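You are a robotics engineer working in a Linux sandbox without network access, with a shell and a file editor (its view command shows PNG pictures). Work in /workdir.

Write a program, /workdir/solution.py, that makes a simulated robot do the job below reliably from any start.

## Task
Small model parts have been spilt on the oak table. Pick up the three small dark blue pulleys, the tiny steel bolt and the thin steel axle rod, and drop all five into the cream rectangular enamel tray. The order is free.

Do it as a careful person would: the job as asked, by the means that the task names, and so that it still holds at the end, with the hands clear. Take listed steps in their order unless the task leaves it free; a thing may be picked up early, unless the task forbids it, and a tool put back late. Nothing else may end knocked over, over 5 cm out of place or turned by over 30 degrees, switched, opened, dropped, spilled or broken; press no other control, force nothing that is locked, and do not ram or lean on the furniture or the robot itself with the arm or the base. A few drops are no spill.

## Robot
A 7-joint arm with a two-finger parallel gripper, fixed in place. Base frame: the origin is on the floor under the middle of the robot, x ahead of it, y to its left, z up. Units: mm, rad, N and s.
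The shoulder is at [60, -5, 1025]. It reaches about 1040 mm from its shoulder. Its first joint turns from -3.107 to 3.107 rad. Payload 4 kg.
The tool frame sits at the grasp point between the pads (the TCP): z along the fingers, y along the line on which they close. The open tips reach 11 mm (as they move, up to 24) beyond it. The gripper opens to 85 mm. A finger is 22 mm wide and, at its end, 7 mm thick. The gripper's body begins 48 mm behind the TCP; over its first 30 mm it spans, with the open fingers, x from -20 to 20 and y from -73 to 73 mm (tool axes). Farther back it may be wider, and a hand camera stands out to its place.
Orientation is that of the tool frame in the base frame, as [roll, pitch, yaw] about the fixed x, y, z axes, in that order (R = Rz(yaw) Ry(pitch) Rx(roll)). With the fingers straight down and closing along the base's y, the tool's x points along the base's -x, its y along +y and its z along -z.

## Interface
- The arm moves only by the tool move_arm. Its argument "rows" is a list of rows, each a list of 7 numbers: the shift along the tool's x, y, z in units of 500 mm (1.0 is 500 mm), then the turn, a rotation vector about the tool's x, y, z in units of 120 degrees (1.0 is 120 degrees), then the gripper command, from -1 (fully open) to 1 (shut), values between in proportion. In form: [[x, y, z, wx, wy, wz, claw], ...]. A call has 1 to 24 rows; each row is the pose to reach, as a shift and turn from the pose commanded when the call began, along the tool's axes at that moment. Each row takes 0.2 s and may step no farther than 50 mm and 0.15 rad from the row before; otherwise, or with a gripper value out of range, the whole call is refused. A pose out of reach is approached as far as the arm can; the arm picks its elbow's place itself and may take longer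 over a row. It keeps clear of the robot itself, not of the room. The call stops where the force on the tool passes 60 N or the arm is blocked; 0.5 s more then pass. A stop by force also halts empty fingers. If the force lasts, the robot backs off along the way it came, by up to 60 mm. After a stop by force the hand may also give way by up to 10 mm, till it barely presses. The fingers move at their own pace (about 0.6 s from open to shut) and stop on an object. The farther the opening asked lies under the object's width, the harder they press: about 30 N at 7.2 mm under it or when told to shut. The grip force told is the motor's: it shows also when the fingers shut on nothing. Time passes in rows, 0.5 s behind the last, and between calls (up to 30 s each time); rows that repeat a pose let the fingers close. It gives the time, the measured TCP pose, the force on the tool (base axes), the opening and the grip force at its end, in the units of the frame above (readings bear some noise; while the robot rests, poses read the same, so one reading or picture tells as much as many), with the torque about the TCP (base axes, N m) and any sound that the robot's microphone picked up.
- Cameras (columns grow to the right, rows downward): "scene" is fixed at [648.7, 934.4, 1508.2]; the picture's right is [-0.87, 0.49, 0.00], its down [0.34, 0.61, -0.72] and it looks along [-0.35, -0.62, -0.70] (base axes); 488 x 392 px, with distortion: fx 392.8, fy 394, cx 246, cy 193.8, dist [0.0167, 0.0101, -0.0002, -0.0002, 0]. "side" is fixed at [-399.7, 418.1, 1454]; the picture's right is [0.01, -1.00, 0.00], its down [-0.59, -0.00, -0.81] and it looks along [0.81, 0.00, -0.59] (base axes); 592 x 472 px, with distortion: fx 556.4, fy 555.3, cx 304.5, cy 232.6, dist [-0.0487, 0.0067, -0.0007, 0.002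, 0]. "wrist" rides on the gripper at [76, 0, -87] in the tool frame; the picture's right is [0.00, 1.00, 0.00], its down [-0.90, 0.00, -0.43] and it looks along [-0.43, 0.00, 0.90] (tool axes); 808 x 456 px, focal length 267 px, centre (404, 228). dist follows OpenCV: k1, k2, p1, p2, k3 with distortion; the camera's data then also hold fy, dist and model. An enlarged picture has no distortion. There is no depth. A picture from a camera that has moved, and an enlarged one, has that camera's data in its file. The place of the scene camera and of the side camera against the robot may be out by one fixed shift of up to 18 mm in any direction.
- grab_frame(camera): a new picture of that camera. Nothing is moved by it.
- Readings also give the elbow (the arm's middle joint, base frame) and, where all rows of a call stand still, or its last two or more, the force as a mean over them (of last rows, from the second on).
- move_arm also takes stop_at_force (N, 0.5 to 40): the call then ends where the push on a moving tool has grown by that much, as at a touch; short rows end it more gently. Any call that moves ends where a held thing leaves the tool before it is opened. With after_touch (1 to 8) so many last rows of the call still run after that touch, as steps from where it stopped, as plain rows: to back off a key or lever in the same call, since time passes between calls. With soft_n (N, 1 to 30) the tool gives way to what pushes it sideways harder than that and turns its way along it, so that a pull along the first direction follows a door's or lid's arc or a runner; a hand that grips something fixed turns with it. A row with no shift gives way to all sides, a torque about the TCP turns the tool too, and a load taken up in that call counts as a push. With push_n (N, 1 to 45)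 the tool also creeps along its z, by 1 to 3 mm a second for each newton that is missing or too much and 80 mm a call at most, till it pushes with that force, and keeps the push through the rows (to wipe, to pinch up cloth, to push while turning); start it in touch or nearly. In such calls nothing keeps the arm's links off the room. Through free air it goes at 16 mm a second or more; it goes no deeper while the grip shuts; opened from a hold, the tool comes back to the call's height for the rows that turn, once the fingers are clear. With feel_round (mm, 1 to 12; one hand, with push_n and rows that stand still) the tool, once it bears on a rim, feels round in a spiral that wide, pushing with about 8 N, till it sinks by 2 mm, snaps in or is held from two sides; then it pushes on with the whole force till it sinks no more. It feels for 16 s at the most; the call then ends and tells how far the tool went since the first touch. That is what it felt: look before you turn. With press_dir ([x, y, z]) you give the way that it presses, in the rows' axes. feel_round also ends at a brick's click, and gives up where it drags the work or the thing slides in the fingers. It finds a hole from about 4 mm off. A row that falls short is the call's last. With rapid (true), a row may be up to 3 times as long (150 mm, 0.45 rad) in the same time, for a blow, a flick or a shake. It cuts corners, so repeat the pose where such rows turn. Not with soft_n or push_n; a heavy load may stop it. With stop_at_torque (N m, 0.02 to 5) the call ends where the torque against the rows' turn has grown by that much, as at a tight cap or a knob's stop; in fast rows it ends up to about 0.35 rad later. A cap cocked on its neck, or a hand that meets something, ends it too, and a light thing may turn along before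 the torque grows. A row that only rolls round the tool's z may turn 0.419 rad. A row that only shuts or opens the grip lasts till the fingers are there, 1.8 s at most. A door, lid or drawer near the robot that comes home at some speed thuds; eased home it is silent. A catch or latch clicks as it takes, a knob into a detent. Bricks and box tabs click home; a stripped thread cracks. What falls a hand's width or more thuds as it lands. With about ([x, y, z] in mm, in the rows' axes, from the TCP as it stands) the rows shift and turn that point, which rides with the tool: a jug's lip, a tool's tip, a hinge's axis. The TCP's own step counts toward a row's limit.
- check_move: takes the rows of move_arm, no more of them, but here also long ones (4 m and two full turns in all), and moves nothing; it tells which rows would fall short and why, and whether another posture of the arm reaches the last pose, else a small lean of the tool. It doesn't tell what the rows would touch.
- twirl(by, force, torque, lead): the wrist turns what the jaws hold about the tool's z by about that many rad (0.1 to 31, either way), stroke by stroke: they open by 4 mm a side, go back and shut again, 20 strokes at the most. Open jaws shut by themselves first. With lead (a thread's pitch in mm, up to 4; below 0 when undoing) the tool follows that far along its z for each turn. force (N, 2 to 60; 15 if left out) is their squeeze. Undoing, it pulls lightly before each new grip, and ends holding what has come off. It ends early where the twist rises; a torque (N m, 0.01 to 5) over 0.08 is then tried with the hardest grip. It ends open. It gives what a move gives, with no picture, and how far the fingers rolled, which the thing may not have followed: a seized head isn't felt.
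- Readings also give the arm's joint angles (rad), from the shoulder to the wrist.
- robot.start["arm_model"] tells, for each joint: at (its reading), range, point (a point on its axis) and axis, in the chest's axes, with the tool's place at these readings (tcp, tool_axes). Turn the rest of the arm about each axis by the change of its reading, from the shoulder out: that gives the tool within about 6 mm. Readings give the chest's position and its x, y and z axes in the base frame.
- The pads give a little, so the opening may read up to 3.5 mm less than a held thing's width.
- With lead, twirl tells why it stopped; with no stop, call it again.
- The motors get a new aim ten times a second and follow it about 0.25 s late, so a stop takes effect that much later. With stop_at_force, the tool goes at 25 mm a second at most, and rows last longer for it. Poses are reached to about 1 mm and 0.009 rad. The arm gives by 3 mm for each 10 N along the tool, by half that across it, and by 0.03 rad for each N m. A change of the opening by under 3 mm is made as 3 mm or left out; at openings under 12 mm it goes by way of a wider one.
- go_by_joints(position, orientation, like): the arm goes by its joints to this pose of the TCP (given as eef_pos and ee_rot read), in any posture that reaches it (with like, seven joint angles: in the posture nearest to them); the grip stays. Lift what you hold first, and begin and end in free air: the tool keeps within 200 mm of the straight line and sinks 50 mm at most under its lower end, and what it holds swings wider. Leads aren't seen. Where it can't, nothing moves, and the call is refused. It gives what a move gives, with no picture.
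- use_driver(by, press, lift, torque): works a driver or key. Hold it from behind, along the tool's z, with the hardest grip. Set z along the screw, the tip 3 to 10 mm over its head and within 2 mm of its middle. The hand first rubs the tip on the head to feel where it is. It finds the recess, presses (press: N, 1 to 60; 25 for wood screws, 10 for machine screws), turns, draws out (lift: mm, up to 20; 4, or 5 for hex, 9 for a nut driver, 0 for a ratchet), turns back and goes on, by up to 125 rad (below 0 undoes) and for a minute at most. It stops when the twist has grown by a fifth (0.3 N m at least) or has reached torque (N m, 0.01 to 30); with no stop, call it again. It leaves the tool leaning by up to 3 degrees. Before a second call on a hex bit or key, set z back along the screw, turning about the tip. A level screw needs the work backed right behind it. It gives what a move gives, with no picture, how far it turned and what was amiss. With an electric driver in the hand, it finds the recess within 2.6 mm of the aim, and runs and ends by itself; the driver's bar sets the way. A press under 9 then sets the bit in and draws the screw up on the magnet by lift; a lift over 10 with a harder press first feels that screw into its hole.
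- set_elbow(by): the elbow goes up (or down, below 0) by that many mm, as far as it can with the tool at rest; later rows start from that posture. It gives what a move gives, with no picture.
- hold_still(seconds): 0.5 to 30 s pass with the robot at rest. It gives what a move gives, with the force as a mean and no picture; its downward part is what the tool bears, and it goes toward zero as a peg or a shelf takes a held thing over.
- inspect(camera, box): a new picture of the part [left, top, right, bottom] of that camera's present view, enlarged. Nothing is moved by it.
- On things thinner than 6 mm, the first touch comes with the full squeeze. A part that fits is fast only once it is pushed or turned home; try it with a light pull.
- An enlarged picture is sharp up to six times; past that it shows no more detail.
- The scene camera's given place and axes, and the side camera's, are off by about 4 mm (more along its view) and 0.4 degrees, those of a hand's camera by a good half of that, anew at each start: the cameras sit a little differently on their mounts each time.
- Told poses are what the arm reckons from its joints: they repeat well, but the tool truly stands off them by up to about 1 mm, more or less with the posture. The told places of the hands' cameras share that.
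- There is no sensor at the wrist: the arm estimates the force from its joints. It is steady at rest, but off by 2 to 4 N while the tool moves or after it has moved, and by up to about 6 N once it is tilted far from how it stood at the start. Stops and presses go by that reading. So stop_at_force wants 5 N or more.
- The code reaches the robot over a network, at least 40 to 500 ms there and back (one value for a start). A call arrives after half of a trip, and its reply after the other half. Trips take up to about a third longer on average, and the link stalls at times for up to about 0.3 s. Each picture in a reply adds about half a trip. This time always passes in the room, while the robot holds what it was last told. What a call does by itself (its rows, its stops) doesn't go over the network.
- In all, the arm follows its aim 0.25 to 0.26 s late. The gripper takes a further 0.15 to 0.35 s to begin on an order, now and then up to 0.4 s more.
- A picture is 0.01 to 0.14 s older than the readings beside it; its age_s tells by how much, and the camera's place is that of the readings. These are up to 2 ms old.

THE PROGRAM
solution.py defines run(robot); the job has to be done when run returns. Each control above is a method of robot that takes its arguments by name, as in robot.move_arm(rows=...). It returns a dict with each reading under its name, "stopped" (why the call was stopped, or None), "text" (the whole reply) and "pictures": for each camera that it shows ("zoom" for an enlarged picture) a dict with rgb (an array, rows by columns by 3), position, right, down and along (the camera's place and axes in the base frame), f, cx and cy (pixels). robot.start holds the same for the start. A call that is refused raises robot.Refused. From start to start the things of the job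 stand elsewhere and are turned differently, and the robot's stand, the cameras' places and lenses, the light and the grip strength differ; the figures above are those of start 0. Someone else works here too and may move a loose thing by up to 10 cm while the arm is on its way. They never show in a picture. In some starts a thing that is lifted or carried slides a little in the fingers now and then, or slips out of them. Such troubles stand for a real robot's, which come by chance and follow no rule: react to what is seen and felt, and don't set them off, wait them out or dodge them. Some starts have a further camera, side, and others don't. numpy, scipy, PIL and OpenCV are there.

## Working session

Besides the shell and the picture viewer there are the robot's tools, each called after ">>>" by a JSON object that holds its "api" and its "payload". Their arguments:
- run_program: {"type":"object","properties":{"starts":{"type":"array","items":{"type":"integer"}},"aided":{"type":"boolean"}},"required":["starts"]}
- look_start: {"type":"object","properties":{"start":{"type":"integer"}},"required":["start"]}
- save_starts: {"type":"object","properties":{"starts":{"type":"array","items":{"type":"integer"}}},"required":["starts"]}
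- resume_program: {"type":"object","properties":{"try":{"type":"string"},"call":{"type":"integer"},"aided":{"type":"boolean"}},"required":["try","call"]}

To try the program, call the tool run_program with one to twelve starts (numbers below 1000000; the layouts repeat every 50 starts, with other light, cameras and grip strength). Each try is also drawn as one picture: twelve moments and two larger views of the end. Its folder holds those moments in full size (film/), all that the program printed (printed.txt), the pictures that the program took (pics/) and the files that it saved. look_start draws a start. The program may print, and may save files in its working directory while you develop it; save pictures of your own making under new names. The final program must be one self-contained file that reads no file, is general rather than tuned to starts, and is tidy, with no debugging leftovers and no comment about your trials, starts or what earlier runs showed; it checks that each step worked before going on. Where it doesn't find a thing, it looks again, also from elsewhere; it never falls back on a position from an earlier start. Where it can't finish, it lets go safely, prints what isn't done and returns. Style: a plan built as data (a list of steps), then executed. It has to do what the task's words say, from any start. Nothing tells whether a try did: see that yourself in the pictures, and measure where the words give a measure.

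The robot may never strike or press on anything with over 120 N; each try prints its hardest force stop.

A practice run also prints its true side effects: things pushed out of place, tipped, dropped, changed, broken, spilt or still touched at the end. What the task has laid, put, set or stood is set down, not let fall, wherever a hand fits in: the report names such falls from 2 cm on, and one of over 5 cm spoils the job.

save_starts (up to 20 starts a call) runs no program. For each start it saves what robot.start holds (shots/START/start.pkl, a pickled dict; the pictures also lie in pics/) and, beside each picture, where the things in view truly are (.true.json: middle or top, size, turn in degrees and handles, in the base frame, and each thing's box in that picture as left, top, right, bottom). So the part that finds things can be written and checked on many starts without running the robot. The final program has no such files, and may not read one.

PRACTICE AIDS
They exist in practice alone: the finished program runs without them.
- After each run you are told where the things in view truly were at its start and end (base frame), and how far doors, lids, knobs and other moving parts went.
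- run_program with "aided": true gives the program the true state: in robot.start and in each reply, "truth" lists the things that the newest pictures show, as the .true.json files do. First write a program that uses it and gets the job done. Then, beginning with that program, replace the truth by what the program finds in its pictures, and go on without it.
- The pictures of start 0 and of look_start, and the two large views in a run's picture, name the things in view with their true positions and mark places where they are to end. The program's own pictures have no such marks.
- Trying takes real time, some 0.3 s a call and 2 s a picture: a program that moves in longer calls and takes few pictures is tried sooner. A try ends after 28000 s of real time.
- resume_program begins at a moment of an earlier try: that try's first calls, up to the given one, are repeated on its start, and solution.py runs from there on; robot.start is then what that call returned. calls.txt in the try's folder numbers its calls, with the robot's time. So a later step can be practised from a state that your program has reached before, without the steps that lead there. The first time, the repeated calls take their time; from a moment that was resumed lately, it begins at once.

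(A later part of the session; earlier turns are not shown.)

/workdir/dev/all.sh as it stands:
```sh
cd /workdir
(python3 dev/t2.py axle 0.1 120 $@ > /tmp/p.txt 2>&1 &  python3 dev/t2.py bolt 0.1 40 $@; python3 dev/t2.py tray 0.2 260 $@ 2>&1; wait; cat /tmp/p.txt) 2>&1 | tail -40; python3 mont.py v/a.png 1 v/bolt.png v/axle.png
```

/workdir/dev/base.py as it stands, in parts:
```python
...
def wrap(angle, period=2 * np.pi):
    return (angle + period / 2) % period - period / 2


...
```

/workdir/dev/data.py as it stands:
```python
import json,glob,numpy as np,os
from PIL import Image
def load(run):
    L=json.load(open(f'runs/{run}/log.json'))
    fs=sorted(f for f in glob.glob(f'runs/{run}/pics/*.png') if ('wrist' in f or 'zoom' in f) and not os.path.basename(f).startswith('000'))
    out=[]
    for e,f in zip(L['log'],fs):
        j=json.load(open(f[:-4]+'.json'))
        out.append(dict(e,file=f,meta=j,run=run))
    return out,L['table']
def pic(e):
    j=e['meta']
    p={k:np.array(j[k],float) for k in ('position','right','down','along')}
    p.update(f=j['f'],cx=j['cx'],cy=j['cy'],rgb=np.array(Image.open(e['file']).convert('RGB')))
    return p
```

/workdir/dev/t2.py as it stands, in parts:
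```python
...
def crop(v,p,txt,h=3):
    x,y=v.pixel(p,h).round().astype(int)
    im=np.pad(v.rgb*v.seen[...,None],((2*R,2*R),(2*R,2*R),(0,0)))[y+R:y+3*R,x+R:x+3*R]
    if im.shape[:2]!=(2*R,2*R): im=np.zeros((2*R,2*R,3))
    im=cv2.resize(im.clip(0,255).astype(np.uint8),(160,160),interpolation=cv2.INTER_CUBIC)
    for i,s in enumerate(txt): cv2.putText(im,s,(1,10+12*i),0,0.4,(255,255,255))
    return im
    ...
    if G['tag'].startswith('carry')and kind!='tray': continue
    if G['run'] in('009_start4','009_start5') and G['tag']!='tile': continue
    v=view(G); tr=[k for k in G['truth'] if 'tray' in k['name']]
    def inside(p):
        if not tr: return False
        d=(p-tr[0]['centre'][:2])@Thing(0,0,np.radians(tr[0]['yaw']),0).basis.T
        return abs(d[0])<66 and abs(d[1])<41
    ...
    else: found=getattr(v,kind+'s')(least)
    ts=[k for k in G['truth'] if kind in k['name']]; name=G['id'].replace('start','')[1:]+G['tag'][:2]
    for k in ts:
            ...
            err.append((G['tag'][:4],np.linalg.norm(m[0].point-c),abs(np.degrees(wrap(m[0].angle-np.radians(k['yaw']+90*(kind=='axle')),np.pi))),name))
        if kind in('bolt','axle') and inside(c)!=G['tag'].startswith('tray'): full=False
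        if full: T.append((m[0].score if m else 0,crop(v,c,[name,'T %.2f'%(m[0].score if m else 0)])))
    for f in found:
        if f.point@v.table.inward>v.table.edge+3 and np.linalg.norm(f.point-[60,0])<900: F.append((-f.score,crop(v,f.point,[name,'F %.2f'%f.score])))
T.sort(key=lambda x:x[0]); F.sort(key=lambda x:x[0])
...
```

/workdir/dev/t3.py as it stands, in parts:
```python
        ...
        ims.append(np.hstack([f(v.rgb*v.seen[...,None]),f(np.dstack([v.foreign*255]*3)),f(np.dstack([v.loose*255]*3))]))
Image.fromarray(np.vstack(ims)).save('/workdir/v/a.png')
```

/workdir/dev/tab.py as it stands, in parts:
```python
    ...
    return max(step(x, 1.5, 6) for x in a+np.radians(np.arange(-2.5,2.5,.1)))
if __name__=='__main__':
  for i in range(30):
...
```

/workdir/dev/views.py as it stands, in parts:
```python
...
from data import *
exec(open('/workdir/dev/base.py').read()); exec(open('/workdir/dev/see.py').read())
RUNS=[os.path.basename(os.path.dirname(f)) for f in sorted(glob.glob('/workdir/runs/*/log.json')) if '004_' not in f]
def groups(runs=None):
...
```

```bash
cd /workdir; grep -n -i -A14 "rake" dev/aided2.py | head -50; python3 -c "
import pickle,numpy as np
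from scipy.spatial.transform import Rotation as R
o=[]
for s in range(30):
    d=pickle.load(open(f'shots/{s}/start.pkl','rb')); p=d['pictures']['wrist']; A=R.from_euler('xyz',d['ee_rot']).as_matrix()
    o.append([*p['rgb'].shape[:2],p['f'],p['cx'],p['cy'],*(A.T@(p['position']-d['eef_pos'])),*(A.T@p['along'])])
o=np.array(o); print(o.min(0).round(2),o.max(0).round(2),sep='\n'); print(type(d['eef_pos']),type(p['position']),p.keys())
"
```

```text
[ 4.560e+02  8.080e+02  2.672e+02  4.040e+02  2.280e+02  7.423e+01
 -1.110e+00 -8.720e+01 -4.300e-01 -0.000e+00  9.000e-01]
[ 4.560e+02  8.080e+02  2.672e+02  4.040e+02  2.280e+02  7.690e+01
  1.200e+00 -8.670e+01 -4.300e-01  0.000e+00  9.000e-01]
<class 'list'> <class 'numpy.ndarray'> dict_keys(['position', 'right', 'down', 'along', 'f', 'cx', 'cy', 'age_s', 'rgb'])
```

Create /workdir/dev/main.py:
```python
"""Gather three pulleys, a bolt and an axle from the oak table into the enamel tray.

All things are found with the wrist camera, whose pictures are redrawn as maps of the table top.
Each part is looked at closely, gripped with the fingertips at the table, carried low and let go
just over the tray's floor. It counts as done only once it is seen lying in the tray.
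Lengths are in mm, angles in rad and forces in N.
"""
from collections import namedtuple

import cv2
import numpy as np
from scipy import ndimage
from scipy.spatial.transform import Rotation

# The hand. Places are given from the middle of the fingertips, in the tool's axes.
TIP = 24.0
FULL_GAP = 85.0
PAD = 11.0
CAMERA = np.array([76.0, 0.0, -87.0 - TIP])
GAZE = np.array([-0.12, 0.0, 0.993])
FRAME = (808, 456)
FINGERS_BEGIN = 0.07
MOST_TURN = np.radians(120)

# Looking: the camera's distance, half the side of the map and the enlarged parts of the picture.
Lens = namedtuple("Lens", "distance half boxes")
CLOSE = Lens(235, 165, [[230, 34, 578, 230]])
WIDE = Lens(450, 260, [[279, 0, 529, 141], [279, 105, 529, 246]])
SCALE = 2.0
SURE = 0.45
SAME = 15.0
REACH = 930.0
# Places for wide looks: along the table from the shoulder, and inward from the table's edge.
FIRST_SWEEP = [(along, 165) for along in (-480, -160, 160, 480)]
MORE_SWEEPS = [(along, 120) for along in (600, 320, 0, -320)] + [(along, 300) for along in (-400, -130, 130, 400)]

# The tray, and the heights of the fingertips over the table.
TRAY = np.array([150.0, 100.0])
RIM = 25.0
WALL = 9.0
RELEASE = 8.0
CARRY = 44.0
CLEAR = 110.0

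# The parts: their size, the opening before the grip, the rise of the fingertips from the table, the
# widths of a proper hold, the shifts and the lean that a grip may have, and their places in the tray.
Part = namedtuple("Part", "length width opening rise held shifts lean places")
ROW = [(x, y) for y in (-12, 12) for x in (-46, -16, 14, 44)]
PARTS = {
    "pulley": Part(24, 24, 42, 2.5, (6, 27), (0, -6, 6), np.radians(40), ROW),
    "bolt": Part(10, 10, 24, 0, (2, 13), (0, -5, 5), np.radians(40), ROW),
    "axle": Part(90, 4, 17, -1, (2, 7), (0, -8, 8, -16, 16, -24, 24), np.radians(24), [(0, 22), (0, -22)]),
}

Grip = namedtuple("Grip", "point heading lean shift")


class Setback(Exception):
    """A check has failed; the step can be tried again."""


class Missing(Exception):
    """A thing was not found from any viewpoint."""


def unit(angle):
    return np.array([np.cos(angle), np.sin(angle)])


def basis(angle):
    return np.array([unit(angle), unit(angle + np.pi / 2)])


def lattice(xs, ys):
    return np.stack(np.meshgrid(xs, ys), axis=-1)


def distance(a, b):
    return float(np.linalg.norm(np.subtract(a[:2], b[:2])))


def nearest_turn(angle, reference, period=2 * np.pi):
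    return reference + (angle - reference + period / 2) % period - period / 2


class Table(namedtuple("Table", "height angle edge")):
    """The top's height, the direction in which it runs away from the robot, and where it begins."""

    @property
    def axes(self):
        return basis(self.angle - np.pi / 2)

    def depth(self, points):
        return points @ unit(self.angle) - self.edge


class Thing(namedtuple("Thing", "kind point angle score")):
    """A sighting of a part or of the tray."""

    def at(self, offsets):
        return self.point + np.asarray(offsets) @ basis(self.angle)

    def spine(self):
        part = PARTS[self.kind]
        return self.at(np.outer([-0.5, 0, 0.5], [part.length - part.width, 0]))

    def outside(self, points):
        """How far points lie outside the thing's outline; below zero within it."""
        local = np.abs((points - self.point) @ basis(self.angle).T)
        if self.kind == "tray":
            return (local - TRAY / 2).max(axis=-1)
        part = PARTS[self.kind]
        return np.hypot(np.maximum(local[..., 0] - (part.length - part.width) / 2, 0), local[..., 1]) - part.width / 2


def distinct(things, apart):
    kept = []
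    for thing in sorted(things, key=lambda thing: -thing.score):
        if all(thing.kind != other.kind or distance(thing.point, other.point) > apart for other in kept):
            kept.append(thing)
    return kept


# ---------------------------------------------------------------- moving

class Arm:
    """Moves the fingertips. A pose is [x, y, z, heading of the camera's side, tilt along x, tilt along y]."""

    def __init__(self, robot):
        self.robot, self.state, self.gap = robot, robot.start, FULL_GAP
        model = robot.start["arm_model"]
        joints = np.array(model["point"])
        self.shoulder = np.array(robot.start["chest position"]) + [*joints[0, :2], joints[1, 2]]
        self.stretch = np.linalg.norm(joints[3] - joints[1]) + np.linalg.norm(joints[5] - joints[3]) - 6
        self.hand = np.linalg.norm(model["tcp"] - joints[5]) + TIP
        self.pose = self.measured(self.bearing(self.state["eef_pos"]) + self.state["joint angles"][6])

    @staticmethod
    def axes(pose):
        turn = Rotation.from_rotvec([pose[5], -pose[4], 0]) * Rotation.from_euler("z", pose[3])
        return turn.as_matrix() @ np.diag([1.0, -1.0, -1.0])

    @property
    def holding(self):
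        return self.gap == 0 and self.state["finger_gap"] > 1.5

    def measured(self, heading):
        """The pose as read, with its heading counted nearest to the given one."""
        axes = Rotation.from_euler("xyz", self.state["ee_rot"]).as_matrix()
        fingers = axes[:, 2]
        tilt = fingers[:2] / np.sinc(np.arccos(min(1.0, -fingers[2])) / np.pi)
        side = Rotation.from_rotvec([-tilt[1], tilt[0], 0]).apply(axes[:, 0])
        heading = nearest_turn(np.arctan2(side[1], side[0]), heading)
        return np.array([*(self.state["eef_pos"] + TIP * fingers), heading, *tilt])

    def bearing(self, point):
        return np.arctan2(point[1] - self.shoulder[1], point[0] - self.shoulder[0])

    def facing(self, angle, point):
        """Of the two headings along a line, the one that points away from the robot."""
        return nearest_turn(angle, self.bearing(point), np.pi)

    def least_tilt(self, tip, tilt, direction):
        """The tilt, grown along a direction till the arm is long enough to reach the tip."""
        tilts = tilt + np.outer(np.radians(np.arange(0, 50, 0.1)), direction)
        lean = np.linalg.norm(tilts, axis=1)
        fingers = np.column_stack([tilts * np.sinc(lean / np.pi)[:, None], -np.cos(lean)])
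        span = np.linalg.norm(tip - self.hand * fingers - self.shoulder, axis=1)
        return tilts[np.argmax(span <= max(self.stretch, span.min()))]

    def reachable(self, pose):
        return np.array([*pose[:4], *self.least_tilt(pose[:3], pose[4:], unit(self.bearing(pose)))])

    def path(self, goal, step):
        count = max(1, int(np.ceil(np.linalg.norm(goal[:3] - self.pose[:3]) / step)))
        while True:
            poses = [self.pose] + [self.reachable(pose) for pose in np.linspace(self.pose, goal, count + 1)[1:]]
            turns = Rotation.from_matrix([self.axes(pose) for pose in poses])
            if (turns[:-1].inv() * turns[1:]).magnitude().max() < 0.14:
                return poses[1:]
            count += 1

    def row(self, pose):
        start, axes = self.axes(self.pose), self.axes(pose)
        shift = pose[:3] - self.pose[:3] - TIP * (axes[:, 2] - start[:, 2])
        turn = Rotation.from_matrix(start.T @ axes).as_rotvec()
        return np.array([*(start.T @ shift / 500), *(turn / np.radians(120)), 1 - 2 * self.gap / FULL_GAP]).tolist()

    def move(self, point=None, height=None, heading=None, tilt=None, gap=None, step=45.0, settle=1, **guard):
        """Go straight to a pose, of which the parts not given stay. Tells whether the hand got there."""
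        goal = self.pose.copy()
        for place, value in ((slice(0, 2), point), (2, height), (3, heading), (slice(4, 6), tilt)):
            if value is not None:
                goal[place] = value
        if gap is not None:
            self.gap = gap
        poses = self.path(goal, step)
        poses += poses[-1:] * settle
        for first in range(0, len(poses), 24):
            batch = poses[first:first + 24]
            self.state = self.robot.move_arm(rows=[self.row(pose) for pose in batch], **guard)
            reached = self.measured((self.pose[3] + batch[-1][3]) / 2)
            if self.state["stopped"] or np.linalg.norm(reached[:3] - batch[-1][:3]) > 8:
                self.pose = reached
                return False
            self.pose = batch[-1] + 0.4 * (reached - batch[-1])
        return True

    def sink(self, height, step=2.0):
        """Go down gently, to the height at most. Tells whether a touch ended it."""
        self.move(height=height, step=step, settle=0, stop_at_force=6)
        return bool(self.state["stopped"])

    def unwind(self, point, height, tilt):
        """Go to a pose in the plain posture, with the elbow up and every joint far from its limits."""
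        bearing = self.bearing(point)
        axes = self.axes([*point, height, bearing, *tilt])
        try:
            self.state = self.robot.go_by_joints(position=([*point, height] - TIP * axes[:, 2]).tolist(),
                                                 orientation=Rotation.from_matrix(axes).as_euler("xyz").tolist(),
                                                 like=[float(bearing), 0.2, 0, 1.5, 0, 1.1, 0])
            self.pose = self.measured(bearing)
        except self.robot.Refused:
            self.move(point, height, bearing, tilt)

    def aim(self, target, away, heading):
        """Bring the camera to look down on a target, from a given distance."""
        pose = np.array([*target, heading, 0, 0])
        for _ in range(6):
            pose[:3] = target - self.axes(pose) @ (CAMERA + away * GAZE)
            pose = (pose + self.reachable(np.array([*pose[:4], 0, 0]))) / 2
        self.move(pose[:2], pose[2], heading, pose[4:], settle=2)


# ---------------------------------------------------------------- finding the table

def homography(picture, origin, across, along):
    """The mapping from a level plane, given by an origin and two axes, into the picture."""
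    lens = np.array([[picture["f"], 0, picture["cx"] - 0.5], [0, picture["f"], picture["cy"] - 0.5], [0, 0, 1]])
    axes = np.array([picture["right"], picture["down"], picture["along"]])
    return lens @ axes @ np.column_stack([[*across, 0], [*along, 0], origin - picture["position"]])


def resample(layer, warp, size):
    return cv2.warpPerspective(layer, warp, size, flags=cv2.INTER_LINEAR | cv2.WARP_INVERSE_MAP)


def oak_mask(picture):
    rgb = cv2.GaussianBlur(picture["rgb"].astype(np.float32), (0, 0), 2)
    yellow = rgb[..., 1] - rgb[..., 2]
    mask = (yellow >= 0.62 * np.percentile(yellow, 93)).astype(np.uint8)
    return cv2.morphologyEx(mask, cv2.MORPH_OPEN, np.ones((5, 5))) > 0


def on_plane(picture, mask, height):
    rows, cols = np.nonzero(mask)
    offsets = np.column_stack([cols + 0.5 - picture["cx"], rows + 0.5 - picture["cy"]]) / picture["f"]
    rays = picture["along"] + offsets @ np.array([picture["right"], picture["down"]])
    return picture["position"][:2] + rays[:, :2] * (picture["position"][2] - height) / np.maximum(-rays[:, 2:], 0.1)


def grain(picture):
    grey = np.log(picture["rgb"].astype(np.float32).mean(axis=2) + 10)
    return cv2.GaussianBlur(grey, (0, 0), 1) - cv2.GaussianBlur(grey, (0, 0), 5)


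def measure_table(first, second):
    """The table as two pictures show it: its height by parallax, its direction by the planks' seams."""
    oak = oak_mask(first)
    top = cv2.morphologyEx(oak.astype(np.uint8), cv2.MORPH_CLOSE, np.ones((9, 9)))
    top[FRAME[1] // 2:] = 0
    top = cv2.erode(top, np.ones((9, 9))) > 0
    if top.sum() < 3000:
        return None
    near, far = grain(first), grain(second)

    def agreement(height):
        plane = np.array([0, 0, height]), [1, 0], [0, 1]
        warp = homography(second, *plane) @ np.linalg.inv(homography(first, *plane))
        return np.nan_to_num(np.corrcoef(near[top], resample(far, warp, FRAME)[top])[0, 1])

    height = max(first["position"][2] - np.arange(300, 700, 3), key=agreement)
    height = max(height + np.arange(-3, 3, 0.5), key=agreement)
    if agreement(height) < 0.6:
        return None
    seams = on_plane(first, top & (near <= np.percentile(near[top], 3)), height)

    def sharpness(angle):
        depth = seams @ unit(angle)
        return (np.bincount(((depth - depth.min()) / 3).astype(int)) ** 2).sum()

    surface = on_plane(first, oak, height)
    x, y = np.median(surface, axis=0)
    angle = nearest_turn(max(np.radians(np.arange(0, 180, 0.1)), key=sharpness), np.arctan2(y, x), np.pi)
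    counts, bounds = np.histogram(surface @ unit(angle), np.arange(0, 1200, 4))
    return Table(height, angle, bounds[np.argmax(counts > 0.35 * np.percentile(counts, 90))])


# ---------------------------------------------------------------- finding things on the table

def ring(inner, outer):
    span = np.arange(-int(outer * SCALE), int(outer * SCALE) + 1) / SCALE
    radius = np.hypot(span, span[:, None])
    kernel = ((radius >= inner) & (radius <= outer)).astype(np.float32)
    return kernel / kernel.sum()


def opened(layer, width, height):
    return cv2.morphologyEx(layer, cv2.MORPH_OPEN, np.ones((int(height * SCALE) | 1, int(width * SCALE) | 1)))


def inset(mask):
    """How far each pixel lies within a mask, in pixels."""
    return cv2.distanceTransform(np.pad(mask.astype(np.uint8), 1), cv2.DIST_L2, 3)[1:-1, 1:-1]


def typical(values, percent, least):
    return max(least, float(np.percentile(values, percent))) if values.size else least


def peaks(score, least, apart):
    while score.max() > least:
        row, col = np.unravel_index(score.argmax(), score.shape)
        yield np.array([col, row], float), float(score[row, col])
        cv2.circle(score, (int(col), int(row)), int(apart * SCALE), 0, -1)


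class View:
    """Pictures from one place, redrawn as a map of the table top whose rows run along the planks."""

    def __init__(self, pictures, table, middle, half):
        self.table, self.eye = table, pictures[0]["position"]
        self.axes = table.axes * [[1], [-1]] / SCALE
        size = int(2 * SCALE * half)
        self.origin = middle - size / 2 * self.axes.sum(axis=0)
        self.pixels = lattice(np.arange(size), np.arange(size))
        self.rgb, seen = self.stitch(pictures, size)
        self.room = inset(seen) / SCALE
        self.top = (self.room > 1) & (table.depth(self.point(self.pixels)) > 5)

        # Oak keeps its ratio of red to blue in shadow, and its surplus of red over blue in glare.
        red, green, blue = cv2.split(cv2.GaussianBlur(self.rgb, (0, 0), 0.7))
        self.warmth, surplus = np.log((red + 12) / (blue + 12)), red - blue
        bare = np.maximum(self.warmth / typical(self.warmth[self.top], 80, 0.2),
                          surplus / typical(surplus[self.top], 80, 10))
        oak = self.top & (bare > 0.8)
        hue = (green - blue) / np.maximum(surplus, 20)
        brass = (hue - typical(hue[oak], 50, 0.1) - 0.1) / 0.06
        foreign = np.where(self.top, np.clip(np.maximum((0.8 - bare) / 0.4, brass), 0, 1), 1).astype(np.float32)
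        seams = opened(cv2.dilate(foreign, np.ones((3, 1))), 130, 0)
        self.clutter = np.maximum(foreign - seams, opened(foreign, 0, 7)) * self.top
        self.light = green / typical(green[oak], 50, 10)
        self.marks = self.clutter

    def stitch(self, pictures, size):
        total, weight = np.zeros((size, size, 3), np.float32), np.zeros((size, size), np.float32)
        for picture in pictures:
            warp = homography(picture, np.array([*self.origin, self.table.height]), *self.axes)
            free = (np.indices(FRAME[::-1])[0] - picture["cy"]) / picture["f"] < FINGERS_BEGIN
            rgb = resample(picture["rgb"].astype(np.float32), warp, (size, size))
            margin = resample(np.maximum(inset(free) - 1, 0), warp, (size, size))
            shared = (margin > 0) & (weight > 0)
            if shared.any():
                rgb *= (total[shared] / weight[shared, None]).mean(axis=0) / (rgb[shared].mean(axis=0) + 1e-6)
            total += rgb * margin[..., None]
            weight += margin
        return total / np.maximum(weight, 1e-6)[..., None], weight > 0

    def parallax(self, height):
        return 1 - height / (self.eye[2] - self.table.height)

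    def point(self, pixels, height=0.0):
        return self.eye[:2] + (self.origin + pixels @ self.axes - self.eye[:2]) * self.parallax(height)

    def sample(self, layer, points, height=0.0):
        shown = self.eye[:2] + (points - self.eye[:2]) / self.parallax(height)
        pixels = (shown - self.origin) @ self.axes.T * SCALE ** 2
        return ndimage.map_coordinates(layer, [pixels[..., 1], pixels[..., 0]], order=1)

    def turned(self, layer, shrink, step):
        """The layer, shrunk and turned step by step, with the direction of its rows and the way back."""
        small = cv2.resize(layer, None, fx=1 / shrink, fy=1 / shrink, interpolation=cv2.INTER_AREA)
        for degrees in np.arange(0, 180, step):
            turn = cv2.getRotationMatrix2D(((len(small) - 1) / 2,) * 2, float(degrees), 1)
            x, y = unit(np.radians(degrees)) @ self.axes
            back = cv2.invertAffineTransform(turn) * shrink + [0, 0, (shrink - 1) / 2]
            yield cv2.warpAffine(small, turn, small.shape[:2]), np.arctan2(y, x), back

    def trays(self):
        """Pale rectangles of the tray's size with oak around them; the score is the share of outline that fits."""
        pale = self.clutter * (self.light > 0.3)
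        layers = np.dstack([pale, self.top - self.clutter, self.clutter]).astype(np.float32)
        sizes = [tuple(int(side) | 1 for side in TRAY / self.parallax(RIM) / 2 + grow) for grow in (-12, 0, 12)]
        found = []
        for turned, angle, back in self.turned(layers, 2 * SCALE, 2.0):
            core, body, apron = (cv2.boxFilter(turned, -1, size, normalize=False, borderType=cv2.BORDER_CONSTANT)
                                 for size in sizes)
            inner, outer = body - core, apron - body
            fit = inner[..., 0] + outer[..., 1] - 2 * (body[..., 1] + outer[..., 2])
            _, score, _, place = cv2.minMaxLoc(fit / (np.prod(sizes[2]) - np.prod(sizes[0])))
            if score > 0.2:
                found.append(Thing("tray", self.point(back @ [*place, 1], RIM), angle, score))
        return distinct(found, TRAY[1])

    def parts(self, tray):
        """All parts in view. In the tray, where there is no oak, steel shows by its brightness alone."""
        if tray is None:
            return self.pulleys() + self.bolts() + self.axles()
        light = np.log(self.light + 0.1) * 60 + 160
        ground = cv2.medianBlur(light.clip(0, 255).astype(np.uint8), int(20 * SCALE) | 1)
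        contrast = np.minimum(np.abs(light - ground) / 18, 1) * (self.room > 1)
        zone = tray.outside(self.point(self.pixels, RIM)) < 5
        self.marks = np.where(zone, contrast, self.clutter).astype(np.float32)
        steel = [part for part in self.bolts() + self.axles() if np.abs(tray.outside(part.spine())).max() > WALL + 1]
        return self.pulleys() + steel

    def pulleys(self):
        """Blue discs."""
        blue = np.clip((-self.warmth - 0.1) / 0.15, 0, 1)
        score = (cv2.filter2D(blue, -1, ring(0, 12)) - cv2.filter2D(blue, -1, ring(13, 17))) * (self.room > 12)
        return [Thing("pulley", self.point(pixel, 5), 0.0, value) for pixel, value in peaks(score, SURE, 18)]

    def bolts(self):
        """Small spots with nothing close around them."""
        around = cv2.dilate(cv2.GaussianBlur(self.marks, (0, 0), 1.5 * SCALE), (ring(9, 10) > 0).astype(np.uint8))
        score = (cv2.filter2D(self.marks, -1, ring(0, 3.5)) - around) * (self.room > 10)
        found = []
        for pixel, value in peaks(score, 0.35, 10):
            points = self.point(pixel, 3) + lattice(*[np.arange(-6, 6.1, 0.5)] * 2).reshape(-1, 2)
            weights = self.sample(self.marks, points, 3) ** 2
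            found.append(Thing("bolt", weights @ points / weights.sum(), 0.0, value))
        return found

    def axles(self):
        """Thin lines that show in the middle and near both ends, and no farther."""
        found = []
        for turned, angle, back in self.turned(self.marks, SCALE, 2.5):
            piece = cv2.blur(turned, (25, 3))
            ridge = piece - np.maximum(np.roll(piece, 5, 0), np.roll(piece, -5, 0))
            line = np.minimum(ridge, np.minimum(np.roll(ridge, 28, 1), np.roll(ridge, -28, 1)))
            beyond = np.maximum(np.roll(ridge, 62, 1), np.roll(ridge, -62, 1))
            _, score, _, place = cv2.minMaxLoc(line - np.maximum(beyond, 0))
            if score > 0.3:
                found.append(self.straightened(Thing("axle", self.point(back @ [*place, 1], 2), angle, score)))
        return distinct([axle for axle in found if self.sample(self.room, axle.spine()).min() > 7], 2 * SAME)

    def straightened(self, axle):
        half = PARTS["axle"].length / 2
        xs, ys = np.arange(-60, 60.1, 0.5), np.arange(-4, 4.1, 0.5)
        strip = self.sample(self.marks, axle.at(lattice(xs, ys)), 2)
        ridge = strip[4:-4].mean(axis=0) - np.minimum(strip[0], strip[-1])
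        shift = xs[np.convolve(ridge - 0.4 * np.median(ridge), np.abs(xs) < half, "same").argmax()]
        body = np.abs(xs - shift) < half - 3
        middles = ys @ strip / (strip.sum(axis=0) + 1e-6)
        slope, offset = np.polyfit(xs[body] - shift, middles[body], 1, w=np.maximum(ridge[body], 1e-3))
        return axle._replace(point=axle.at([shift, offset]), angle=axle.angle + slope)

    def free_space(self, part):
        """A map of the distance to the nearest thing other than this part."""
        others = (opened(self.marks, 2, 2) > 0.6) & (part.outside(self.point(self.pixels, 3)) > 3)
        return inset(~others) / SCALE


# ---------------------------------------------------------------- the job

class Job:
    """What is known of the table, and the actions that the plan is made of."""

    def __init__(self, robot):
        self.robot, self.arm = robot, Arm(robot)
        self.table, self.felt = None, False
        self.tray, self.stowed = None, []
        self.swept, self.leads, self.tried = False, [], []
        self.turns = iter(np.radians([0, 40, -40, 90, -90]))

    def count(self, kind):
        return sum(part.kind == kind for part in self.stowed)

    # Looking

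    def find_table(self):
        """Measure the table from two places, facing first where the start's picture shows oak."""
        arm, picture = self.arm, self.robot.start["pictures"]["wrist"]
        oak = on_plane(picture, oak_mask(picture), picture["position"][2] - 400)
        way = unit(arm.bearing(np.median(oak, axis=0) if len(oak) else arm.pose) + next(self.turns, 0))
        height, tilt, pictures = arm.shoulder[2] + 50, np.radians(20) * way, []
        arm.unwind(arm.shoulder[:2] + 470 * way, height, tilt)
        for radius in (470, 550):
            arm.move(arm.shoulder[:2] + radius * way, height, tilt=tilt, settle=2)
            pictures.append(self.robot.grab_frame(camera="wrist")["pictures"]["wrist"])
        self.table = measure_table(*pictures)

    def station(self, along, inward):
        axes = self.table.axes
        return np.array([self.arm.shoulder[:2] @ axes[0] + along, self.table.edge + inward]) @ axes

    def look(self, point, heading, lens):
        """Look at a place. Gives the view and all things in it, and notes the loose ones as leads."""
        if self.arm.pose[2] < self.table.height + CARRY + 20:
            self.arm.move(height=self.table.height + CLEAR, settle=0)
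        self.arm.aim([*point, self.table.height], lens.distance, heading)
        pictures = [self.robot.inspect(camera="wrist", box=box)["pictures"]["zoom"] for box in lens.boxes]
        view = View(pictures, self.table, point, lens.half)
        trays = view.trays()
        tray = trays[0] if trays and trays[0].score > SURE else self.tray
        things = [thing for thing in trays + view.parts(tray) if distance(thing.point, self.arm.shoulder) < REACH]
        loose = [thing for thing in things if thing.kind == "tray" or not self.lies_in(tray, thing)]
        self.leads = distinct(loose + self.leads, SAME)
        return view, loose, things

    @staticmethod
    def lies_in(tray, part):
        return tray is not None and tray.outside(part.spine()).max() < -4

    def sweep(self):
        for place in FIRST_SWEEP:
            self.look(self.station(*place), self.table.angle, WIDE)
        self.swept = True

    def failures(self, thing):
        return [grip for grip in self.tried if distance(grip.point, thing.point) < 2 * SAME]

    def locate(self, kind):
        """Confirm a lead by a close look. Without one, look wider: where the last was lost, then everywhere."""
        places = [self.station(*place) for place in FIRST_SWEEP + MORE_SWEEPS]
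        lost = []
        for _ in range(40):
            leads = [lead for lead in self.leads if lead.kind == kind]
            lead = max(leads, key=lambda lead: lead.score - 0.2 * len(self.failures(lead)), default=None)
            if lead is not None and (lead.score > SURE + 0.1 or not lost):
                angle = {"axle": lead.angle, "tray": lead.angle + np.pi / 2}.get(kind, self.arm.bearing(lead.point))
                view, loose, things = self.look(lead.point, self.arm.facing(angle, lead.point), CLOSE)
                self.leads = [other for other in self.leads
                              if other.kind != kind or distance(other.point, lead.point) > SAME]
                for thing in loose:
                    if thing.kind == kind and thing.score > SURE and distance(thing.point, lead.point) <= SAME:
                        return thing, view, things
                if lead.score > SURE + 0.1:
                    lost = [lead.point]
            elif lost or places:
                self.look((lost or places).pop(0), self.table.angle, WIDE)
            else:
                break
        raise Missing(f"no {kind} was found")

    def check_tray(self):
        """Find the tray anew and note what lies in it."""
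        if self.tray is not None:
            self.leads = [lead for lead in self.leads if lead.kind != "tray"] + [self.tray._replace(score=1.0)]
        tray, _, things = self.locate("tray")
        self.tray = tray._replace(angle=nearest_turn(tray.angle, (self.tray or tray).angle, np.pi))
        self.stowed = [thing for thing in things if thing.kind != "tray" and self.lies_in(tray, thing)]

    def over_tray(self):
        """Whether the tray, as seen past the fingers from just above it, still stands where it stood."""
        picture = self.robot.grab_frame(camera="wrist")["pictures"]["wrist"]
        return any(distance(tray.point, self.tray.point) < 8 and abs(np.sin(tray.angle - self.tray.angle)) < 0.1
                   for tray in View([picture], self.table, self.tray.point, CLOSE.half).trays())

    # Choosing

    def grips(self, part):
        """The grips that the arm can reach with both fingertips level."""
        spec, bearing = PARTS[part.kind], self.arm.bearing(part.point)
        headings = bearing + np.radians(np.arange(-120, 121, 15))
        if part.kind == "axle":
            headings = self.arm.facing(part.angle, part.point) + np.array([0, -np.pi, np.pi])
        for heading in headings[np.abs(headings - bearing) <= MOST_TURN]:
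            for shift in spec.shifts:
                tip = np.array([*(part.point + shift * unit(heading)), self.table.height + 20])
                tilt = self.arm.least_tilt(tip, 0, unit(self.arm.facing(heading, tip)))
                lean, roll = basis(heading) @ self.arm.least_tilt(tip, tilt, unit(bearing))
                if abs(lean) <= spec.lean and abs(roll) < 0.02:
                    shift += 0 if part.kind == "axle" else 15 * lean
                    yield Grip(part.point + shift * unit(heading), heading, lean, shift)

    def choose_grip(self, part, view):
        """The grip with the most room for fingers and hand, the least lean, and unlike those that failed."""
        space, spec = view.free_space(part), PARTS[part.kind]
        fingers = lattice([-PAD, 0, PAD], np.outer([-1, 1], spec.opening / 2 + np.array([0, 4, 8, 12])).ravel())
        hand = lattice(np.arange(-20, 101, 10), np.arange(-60, 61, 10))

        def cost(grip):
            tips, body = (grip.point + shape @ basis(grip.heading) for shape in (fingers, hand))
            room = min(view.sample(space, tips).min(), self.table.depth(tips).min(),
                       np.abs(self.tray.outside(tips) + WALL / 2).min() - WALL / 2)
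            covered = np.mean(view.sample(view.clutter, body) * (self.tray.outside(body) > WALL))
            alike = sum(np.exp(-(distance(grip.point, old.point) / 8) ** 2 - (2 * np.sin(grip.heading - old.heading)) ** 2)
                        for old in self.failures(part))
            awkward = 20 * abs(grip.lean) + 0.1 * abs(grip.shift) + abs(grip.heading - self.arm.bearing(part.point))
            return 2 * max(0, 8 - room) + 15 * covered + 4 * alike + awkward

        return min(self.grips(part), key=cost, default=None)

    def choose_place(self, kind):
        """The first place in the tray where the part and the opening fingers have the most room."""
        spec = PARTS[kind]
        shape = np.vstack([lattice(np.linspace(-0.5, 0.5, 13) * spec.length, [0])[0],
                           lattice([-PAD, 0, PAD], np.linspace(-1, 1, 9) * (spec.width / 2 + 13)).reshape(-1, 2)])
        return self.tray.at(max(spec.places, key=lambda place: min(
            [1] + [other.outside(self.tray.at(place + shape)).min() for other in self.stowed])))

    # Handling

    def touch_table(self, point, heading, lean, gap):
        """Set the fingertips on the table, and give the height that was felt."""
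        arm, height = self.arm, self.table.height
        if not arm.move(point, height + CARRY, heading, lean * unit(heading), gap):
            raise Setback("the hand did not get over the part")
        doubt = 8 if self.felt else 16
        if not arm.sink(height - doubt):
            raise Setback("the fingers did not meet the table")
        felt = arm.pose[2] - PAD * abs(np.sin(lean))
        if felt > height + doubt:
            raise Setback("the fingers met something above the table")
        return felt

    def rake(self, part):
        """Draw a part that is too far off for a grip towards the robot, with the fingers behind it."""
        heading = self.arm.bearing(part.point)
        if part.kind == "axle":
            heading = self.arm.facing(part.angle + np.pi / 2, part.point)
        goal = part
        while self.table.depth(goal.point) > 45 and not any(abs(grip.lean) < 0.2 for grip in self.grips(goal)):
            goal = goal._replace(point=goal.point - 5 * unit(heading))
        behind = part.point + (PARTS[part.kind].width / 2 + PAD + 10) * unit(heading)
        tilt = self.arm.least_tilt([*behind, self.table.height + 20], 0, unit(heading))
        self.touch_table(behind, heading, np.linalg.norm(tilt), 30 if part.kind == "axle" else 0)
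        self.arm.move(height=self.arm.pose[2] + 1, settle=0)
        self.arm.move(behind + goal.point - part.point - 10 * unit(heading), step=2, stop_at_force=8)
        self.leads.append(goal)

    def pick(self, part, grip):
        arm, spec = self.arm, PARTS[part.kind]
        self.tried.append(grip)
        felt = self.touch_table(grip.point, grip.heading, grip.lean, spec.opening)
        arm.move(height=arm.pose[2] + spec.rise, settle=0)
        arm.move(gap=0, settle=3)
        if not spec.held[0] < arm.state["finger_gap"] < spec.held[1]:
            raise Setback(f"the fingers did not close on the {part.kind}")
        if self.tray.outside(grip.point) > 0:
            self.table, self.felt = self.table._replace(height=felt), True
        self.convey(grip.point, grip.heading, grip, step=10)

    def convey(self, point, heading, grip, step=30):
        """Carry low and with the grip's own lean, so that the part stays level."""
        arrived = self.arm.move(point, self.table.height + CARRY, heading, grip.lean * unit(heading), step=step)
        if not self.arm.holding:
            raise Setback("the part slipped from the fingers")
        if not arrived:
            raise Setback("the hand was stopped on its way")

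    def deliver(self, kind, grip):
        """Take the held part to the tray, on a way well within the table's edge, and let it go there."""
        start, goal = self.arm.pose[:2].copy(), self.tray.point
        heading = self.arm.facing(self.tray.angle, goal)
        if distance(start, goal) > 150:
            for share in (0.25, 0.7):
                point = start + share * (goal - start)
                depth = self.table.depth(point)
                point += (np.clip(depth, 90, 240) - depth) * self.table.axes[1]
                self.convey(point, grip.heading + share * (heading - grip.heading), grip)
        self.convey(goal, heading, grip)
        if not self.over_tray():
            self.check_tray()
            heading = self.arm.facing(self.tray.angle, self.tray.point)
        self.convey(self.choose_place(kind) + grip.shift * unit(heading), heading, grip)
        self.let_go(RELEASE)

    def let_go(self, height):
        """Lower what is held to a height over the table or till it touches, and open a little."""
        arm = self.arm
        if arm.holding:
            lowest = self.table.height + height + PAD * np.sin(np.linalg.norm(arm.pose[4:]))
            if arm.pose[2] > lowest:
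                arm.sink(lowest, step=4)
        if arm.gap == 0:
            arm.move(gap=max(13, arm.state["finger_gap"] + 9), settle=3)

    def stow(self, kind):
        """One try to bring a part into the tray. After a setback the part is sought where the hand then is."""
        part, view, _ = self.locate(kind)
        grip = self.choose_grip(part, view)
        try:
            if grip is None:
                return self.rake(part)
            self.pick(part, grip)
            self.deliver(kind, grip)
        except Setback as setback:
            print(f"{kind}: {setback}")
            self.let_go(1)
            self.leads.append(Thing(kind, self.arm.pose[:2].copy(), self.arm.pose[3], 1.0))
        if self.tray.outside(self.arm.pose[:2]) < 80:
            self.check_tray()

    def withdraw(self):
        if self.table is not None:
            self.let_go(1)
            self.arm.move(height=max(self.arm.pose[2], self.table.height + 2 * CLEAR))


# ---------------------------------------------------------------- the plan

Step = namedtuple("Step", "name action done tries vital")


def stowing(name, kind, number):
    return Step(f"put {name} into the tray", lambda job: job.stow(kind), lambda job: job.count(kind) >= number, 7, False)


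PLAN = [
    Step("measure the table", Job.find_table, lambda job: job.table is not None, 5, True),
    Step("look the table over", Job.sweep, lambda job: job.swept, 1, True),
    Step("find the tray", Job.check_tray, lambda job: job.tray is not None, 1, True),
    stowing("the first pulley", "pulley", 1),
    stowing("the second pulley", "pulley", 2),
    stowing("the third pulley", "pulley", 3),
    stowing("the bolt", "bolt", 1),
    stowing("the axle", "axle", 1),
]
ROUNDS = 2


def perform(job, step):
    """Repeat a step's action till its check holds. Tells whether it does."""
    try:
        for _ in range(step.tries):
            if step.done(job):
                break
            step.action(job)
    except (Missing, job.robot.Refused) as reason:
        print(f"{step.name}: {reason}")
        job.withdraw()
    return step.done(job)


def run(robot):
    job = Job(robot)
    for step in PLAN * ROUNDS:
        if not perform(job, step) and step.vital:
            break
    job.withdraw()
    undone = [step.name for step in PLAN if not step.done(job)]
    print("Not done: " + "; ".join(undone) if undone else "All five parts are seen lying in the tray.")
```

```text
New file created successfully at /workdir/dev/main.py
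```

```bash
cd /workdir; python3 - <<'E'
s=open('dev/views.py').read()
s=s.replace("exec(open('/workdir/dev/base.py').read()); exec(open('/workdir/dev/see.py').read())","from main import *\ndef wrap(a,p): return nearest_turn(a,0,p)")
open('dev/views.py','w').write(s)
s=open('dev/t2.py').read()
i=s.index("    def inside"); j=s.index("    ts=[k for")
s=s[:i]+'''    trays=v.trays(); tray=trays[0] if trays and trays[0].score>SURE else (Thing('tray',np.array(tr[0]['centre'][:2]),np.radians(tr[0]['yaw']),1) if tr else None)
    allf=trays+([] if G['tag'].startswith('carry') else v.parts(tray))
    found=[f for f in allf if f.kind==kind]
'''+s[j:]
s=s.replace("        if kind in('bolt','axle') and inside(c)!=G['tag'].startswith('tray'): full=False\n","")
s=s.replace("f.point@v.table.inward>v.table.edge+3 and ","")
s=s.replace("x,y=v.pixel(p,h).round().astype(int)","x,y=((v.eye[:2]+(p-v.eye[:2])/v.parallax(h)-v.origin)@v.axes.T*4).round().astype(int)").replace("v.rgb*v.seen[...,None]","v.rgb")
open('dev/t2.py','w').write(s)
E
cat > dev/t5.py <<'E'
from views import *
import time,collections
from multiprocessing import Pool
def crop(v,p,txt,R):
    x,y=((v.eye[:2]+(p-v.eye[:2])/v.parallax(3)-v.origin)@v.axes.T*4).round().astype(int)
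    im=cv2.getRectSubPix(v.rgb.clip(0,255).astype(np.uint8),(2*R,2*R),(float(x),float(y)))
    im=cv2.resize(im,(160,160),interpolation=cv2.INTER_CUBIC)
    for i,s in enumerate(txt): cv2.putText(im,s,(1,10+12*i),0,0.4,(255,255,255))
    return im
RR=dict(pulley=60,bolt=40,axle=120,tray=260)
def work(G):
    v=view(G); tr=[k for k in G['truth'] if 'tray' in k['name']]; out=[]
    trays=v.trays(); tray=trays[0] if trays and trays[0].score>SURE else (Thing('tray',np.array(tr[0]['centre'][:2]),np.radians(tr[0]['yaw']),1) if tr else None)
    carry=G['tag'].startswith('carry')
    found=trays+([] if carry else v.parts(tray)); name=G['id'].replace('start','')[1:]+G['tag'][:2]
    for kind in RR:
        if carry and kind!='tray': continue
        for k in [k for k in G['truth'] if kind in k['name']]:
            c=np.array(k['centre'][:2]); m=[f for f in found if f.kind==kind and distance(f.point,c)<(8 if kind in('bolt','pulley') else 12)]
            pts=[c] if kind!='axle' else [c+s*45*unit(np.radians(k['yaw']+90)) for s in (-1,1)]
            full=all(v.sample(v.room,np.array(pts))>dict(pulley=15,bolt=13,axle=10,tray=0 if carry else 40)[kind])
            if m: found=[f for f in found if f is not m[0]]
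            if full: out.append((kind+('_c' if carry else ''),'T',m[0].score if m else 0,crop(v,c,[name,'T %.2f'%(m[0].score if m else 0)],RR[kind]),distance(m[0].point,c) if m else 0))
    for f in found:
        if distance(f.point,[60,0])<REACH: out.append((f.kind,'F',-f.score,crop(v,f.point,[name,'F %.2f'%f.score],RR[f.kind]),0))
    return out
if __name__=='__main__':
    cv2.setNumThreads(1)
    Gs=[G for G in groups(sys.argv[1:]) if not(G['run'] in('009_start4','009_start5') and G['tag']!='tile')]
    t0=time.time(); O=sum(Pool(2).map(work,Gs),[]); print(len(Gs),time.time()-t0); rows=[]; z=np.zeros((160,160,3),np.uint8)
    for kind in [*RR,'tray_c']:
        x=[]
        for tf in 'TF':
            L=sorted([o for o in O if o[:2]==(kind,tf)],key=lambda o:o[2])
            print(kind,tf,len(L),np.abs(np.round([o[2] for o in L[:10]],2)),'worst err %.1f'%max([o[4] for o in L],default=0)); x+=([o[3] for o in L[:5]]+[z]*5)[:5]
        rows.append(np.hstack(x))
    Image.fromarray(np.vstack(rows)).save('/workdir/v/a.png')
E
python3 dev/t5.py 2>&1 | tail -20
```

```text
209 81.6025140285492
pulley T 201 [0.77 0.8  0.8  0.81 0.81 0.81 0.82 0.82 0.83 0.84] worst err 6.0
pulley F 1 [0.45] worst err 0.0
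bolt T 48 [0.48 0.63 0.67 0.67 0.71 0.73 0.75 0.76 0.77 0.77] worst err 5.9
bolt F 19 [0.5  0.5  0.49 0.48 0.47 0.47 0.47 0.44 0.43 0.42] worst err 0.0
axle T 36 [0.51 0.51 0.54 0.56 0.57 0.6  0.66 0.67 0.68 0.71] worst err 5.7
axle F 30 [0.57 0.56 0.54 0.5  0.5  0.49 0.48 0.48 0.47 0.47] worst err 0.0
tray T 62 [0.55 0.55 0.56 0.56 0.59 0.59 0.59 0.59 0.59 0.59] worst err 7.9
tray F 3 [0.25 0.22 0.21] worst err 0.0
tray_c T 49 [0.29 0.29 0.29 0.29 0.3  0.3  0.3  0.31 0.31 0.31] worst err 4.1
tray_c F 0 [] worst err 0.0
```

View /workdir/v/a.png

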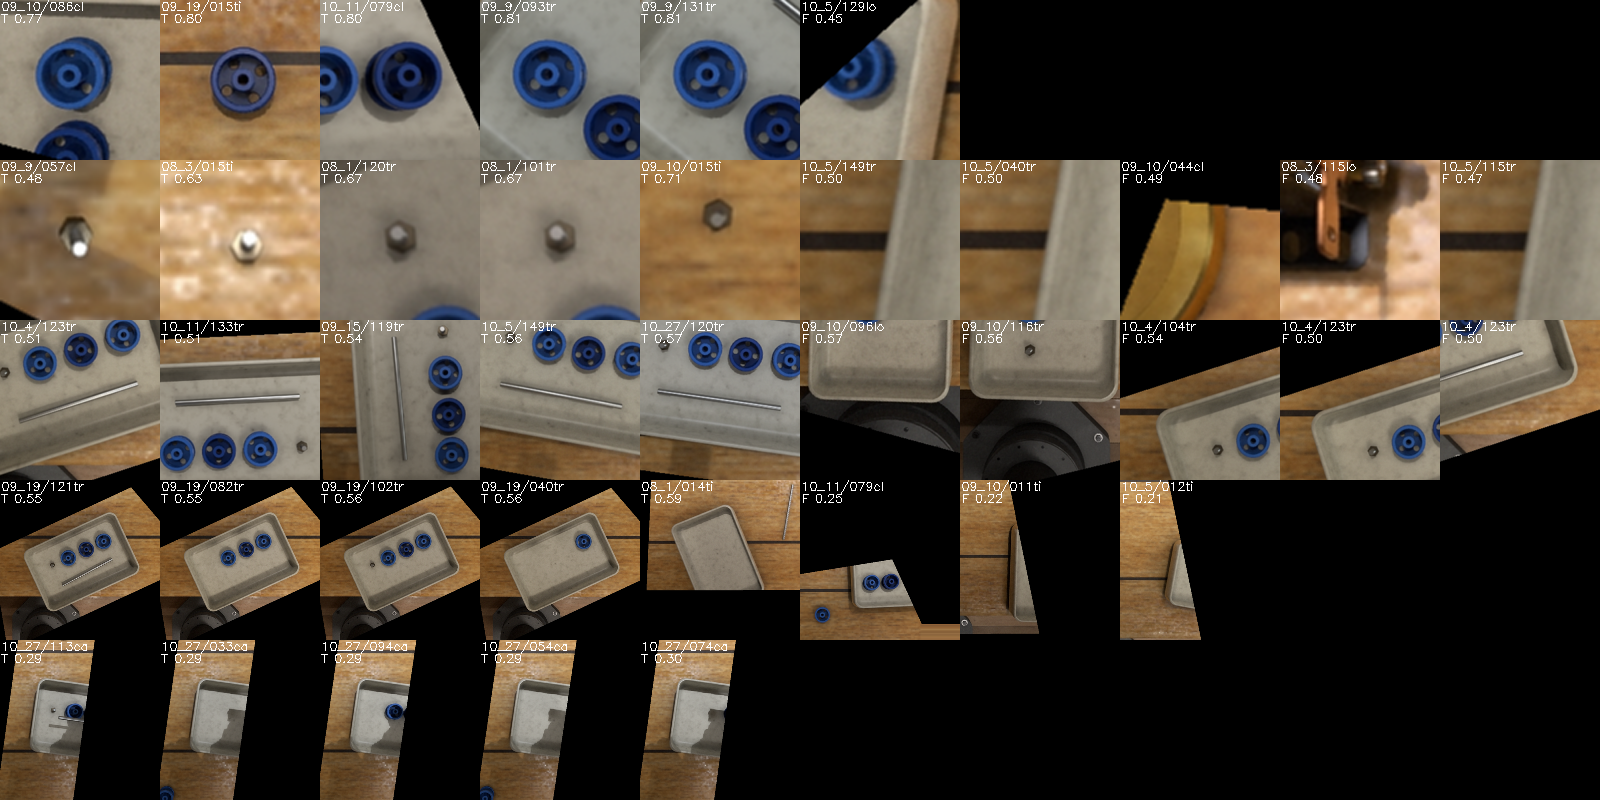

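```bash
cd /workdir; python3 - <<'E'
s=open('dev/main.py').read()
s=s.replace('''        steel = [part for part in self.bolts() + self.axles() if np.abs(tray.outside(part.spine())).max() > WALL + 1]
        return self.pulleys() + steel
''','''        return self.pulleys() + [part for part in self.bolts() + self.axles() if not self.on_wall(tray, part.spine())]

    def on_wall(self, tray, points):
        """Whether points show only the tray's own wall and rim."""
        raised = self.eye[:2] + (points - self.eye[:2]) * self.parallax(RIM)
        return bool(np.all((tray.outside(points) > -WALL - 1) & (tray.outside(raised) < WALL)))
''')
s=s.replace('''cv2.minMaxLoc(fit / (np.prod(sizes[2]) - np.prod(sizes[0])))
            if score > 0.2:''','''cv2.minMaxLoc(fit / (0.75 * (np.prod(sizes[2]) - np.prod(sizes[0]))))
            if score > 0.25:''')
s=s.replace("the score is the share of outline that fits","the score grows with the outline that fits")
open('dev/main.py','w').write(s)
E
python3 dev/t5.py 2>&1 | tail -20; cp dev/main.py solution.py
```

```text
209 86.93884825706482
pulley T 201 [0.77 0.8  0.8  0.81 0.81 0.81 0.82 0.82 0.83 0.84] worst err 6.0
pulley F 1 [0.45] worst err 0.0
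bolt T 48 [0.48 0.63 0.67 0.67 0.71 0.73 0.75 0.76 0.77 0.77] worst err 5.9
bolt F 12 [0.49 0.48 0.47 0.47 0.43 0.42 0.4  0.4  0.38 0.37] worst err 0.0
axle T 36 [0.51 0.51 0.54 0.56 0.57 0.6  0.66 0.67 0.68 0.71] worst err 5.7
axle F 4 [0.42 0.38 0.35 0.31] worst err 0.0
tray T 62 [0.74 0.74 0.74 0.74 0.78 0.78 0.79 0.79 0.79 0.79] worst err 7.9
tray F 3 [0.33 0.29 0.28] worst err 0.0
tray_c T 49 [0.38 0.39 0.39 0.39 0.4  0.4  0.4  0.41 0.41 0.41] worst err 4.1
tray_c F 0 [] worst err 0.0
```

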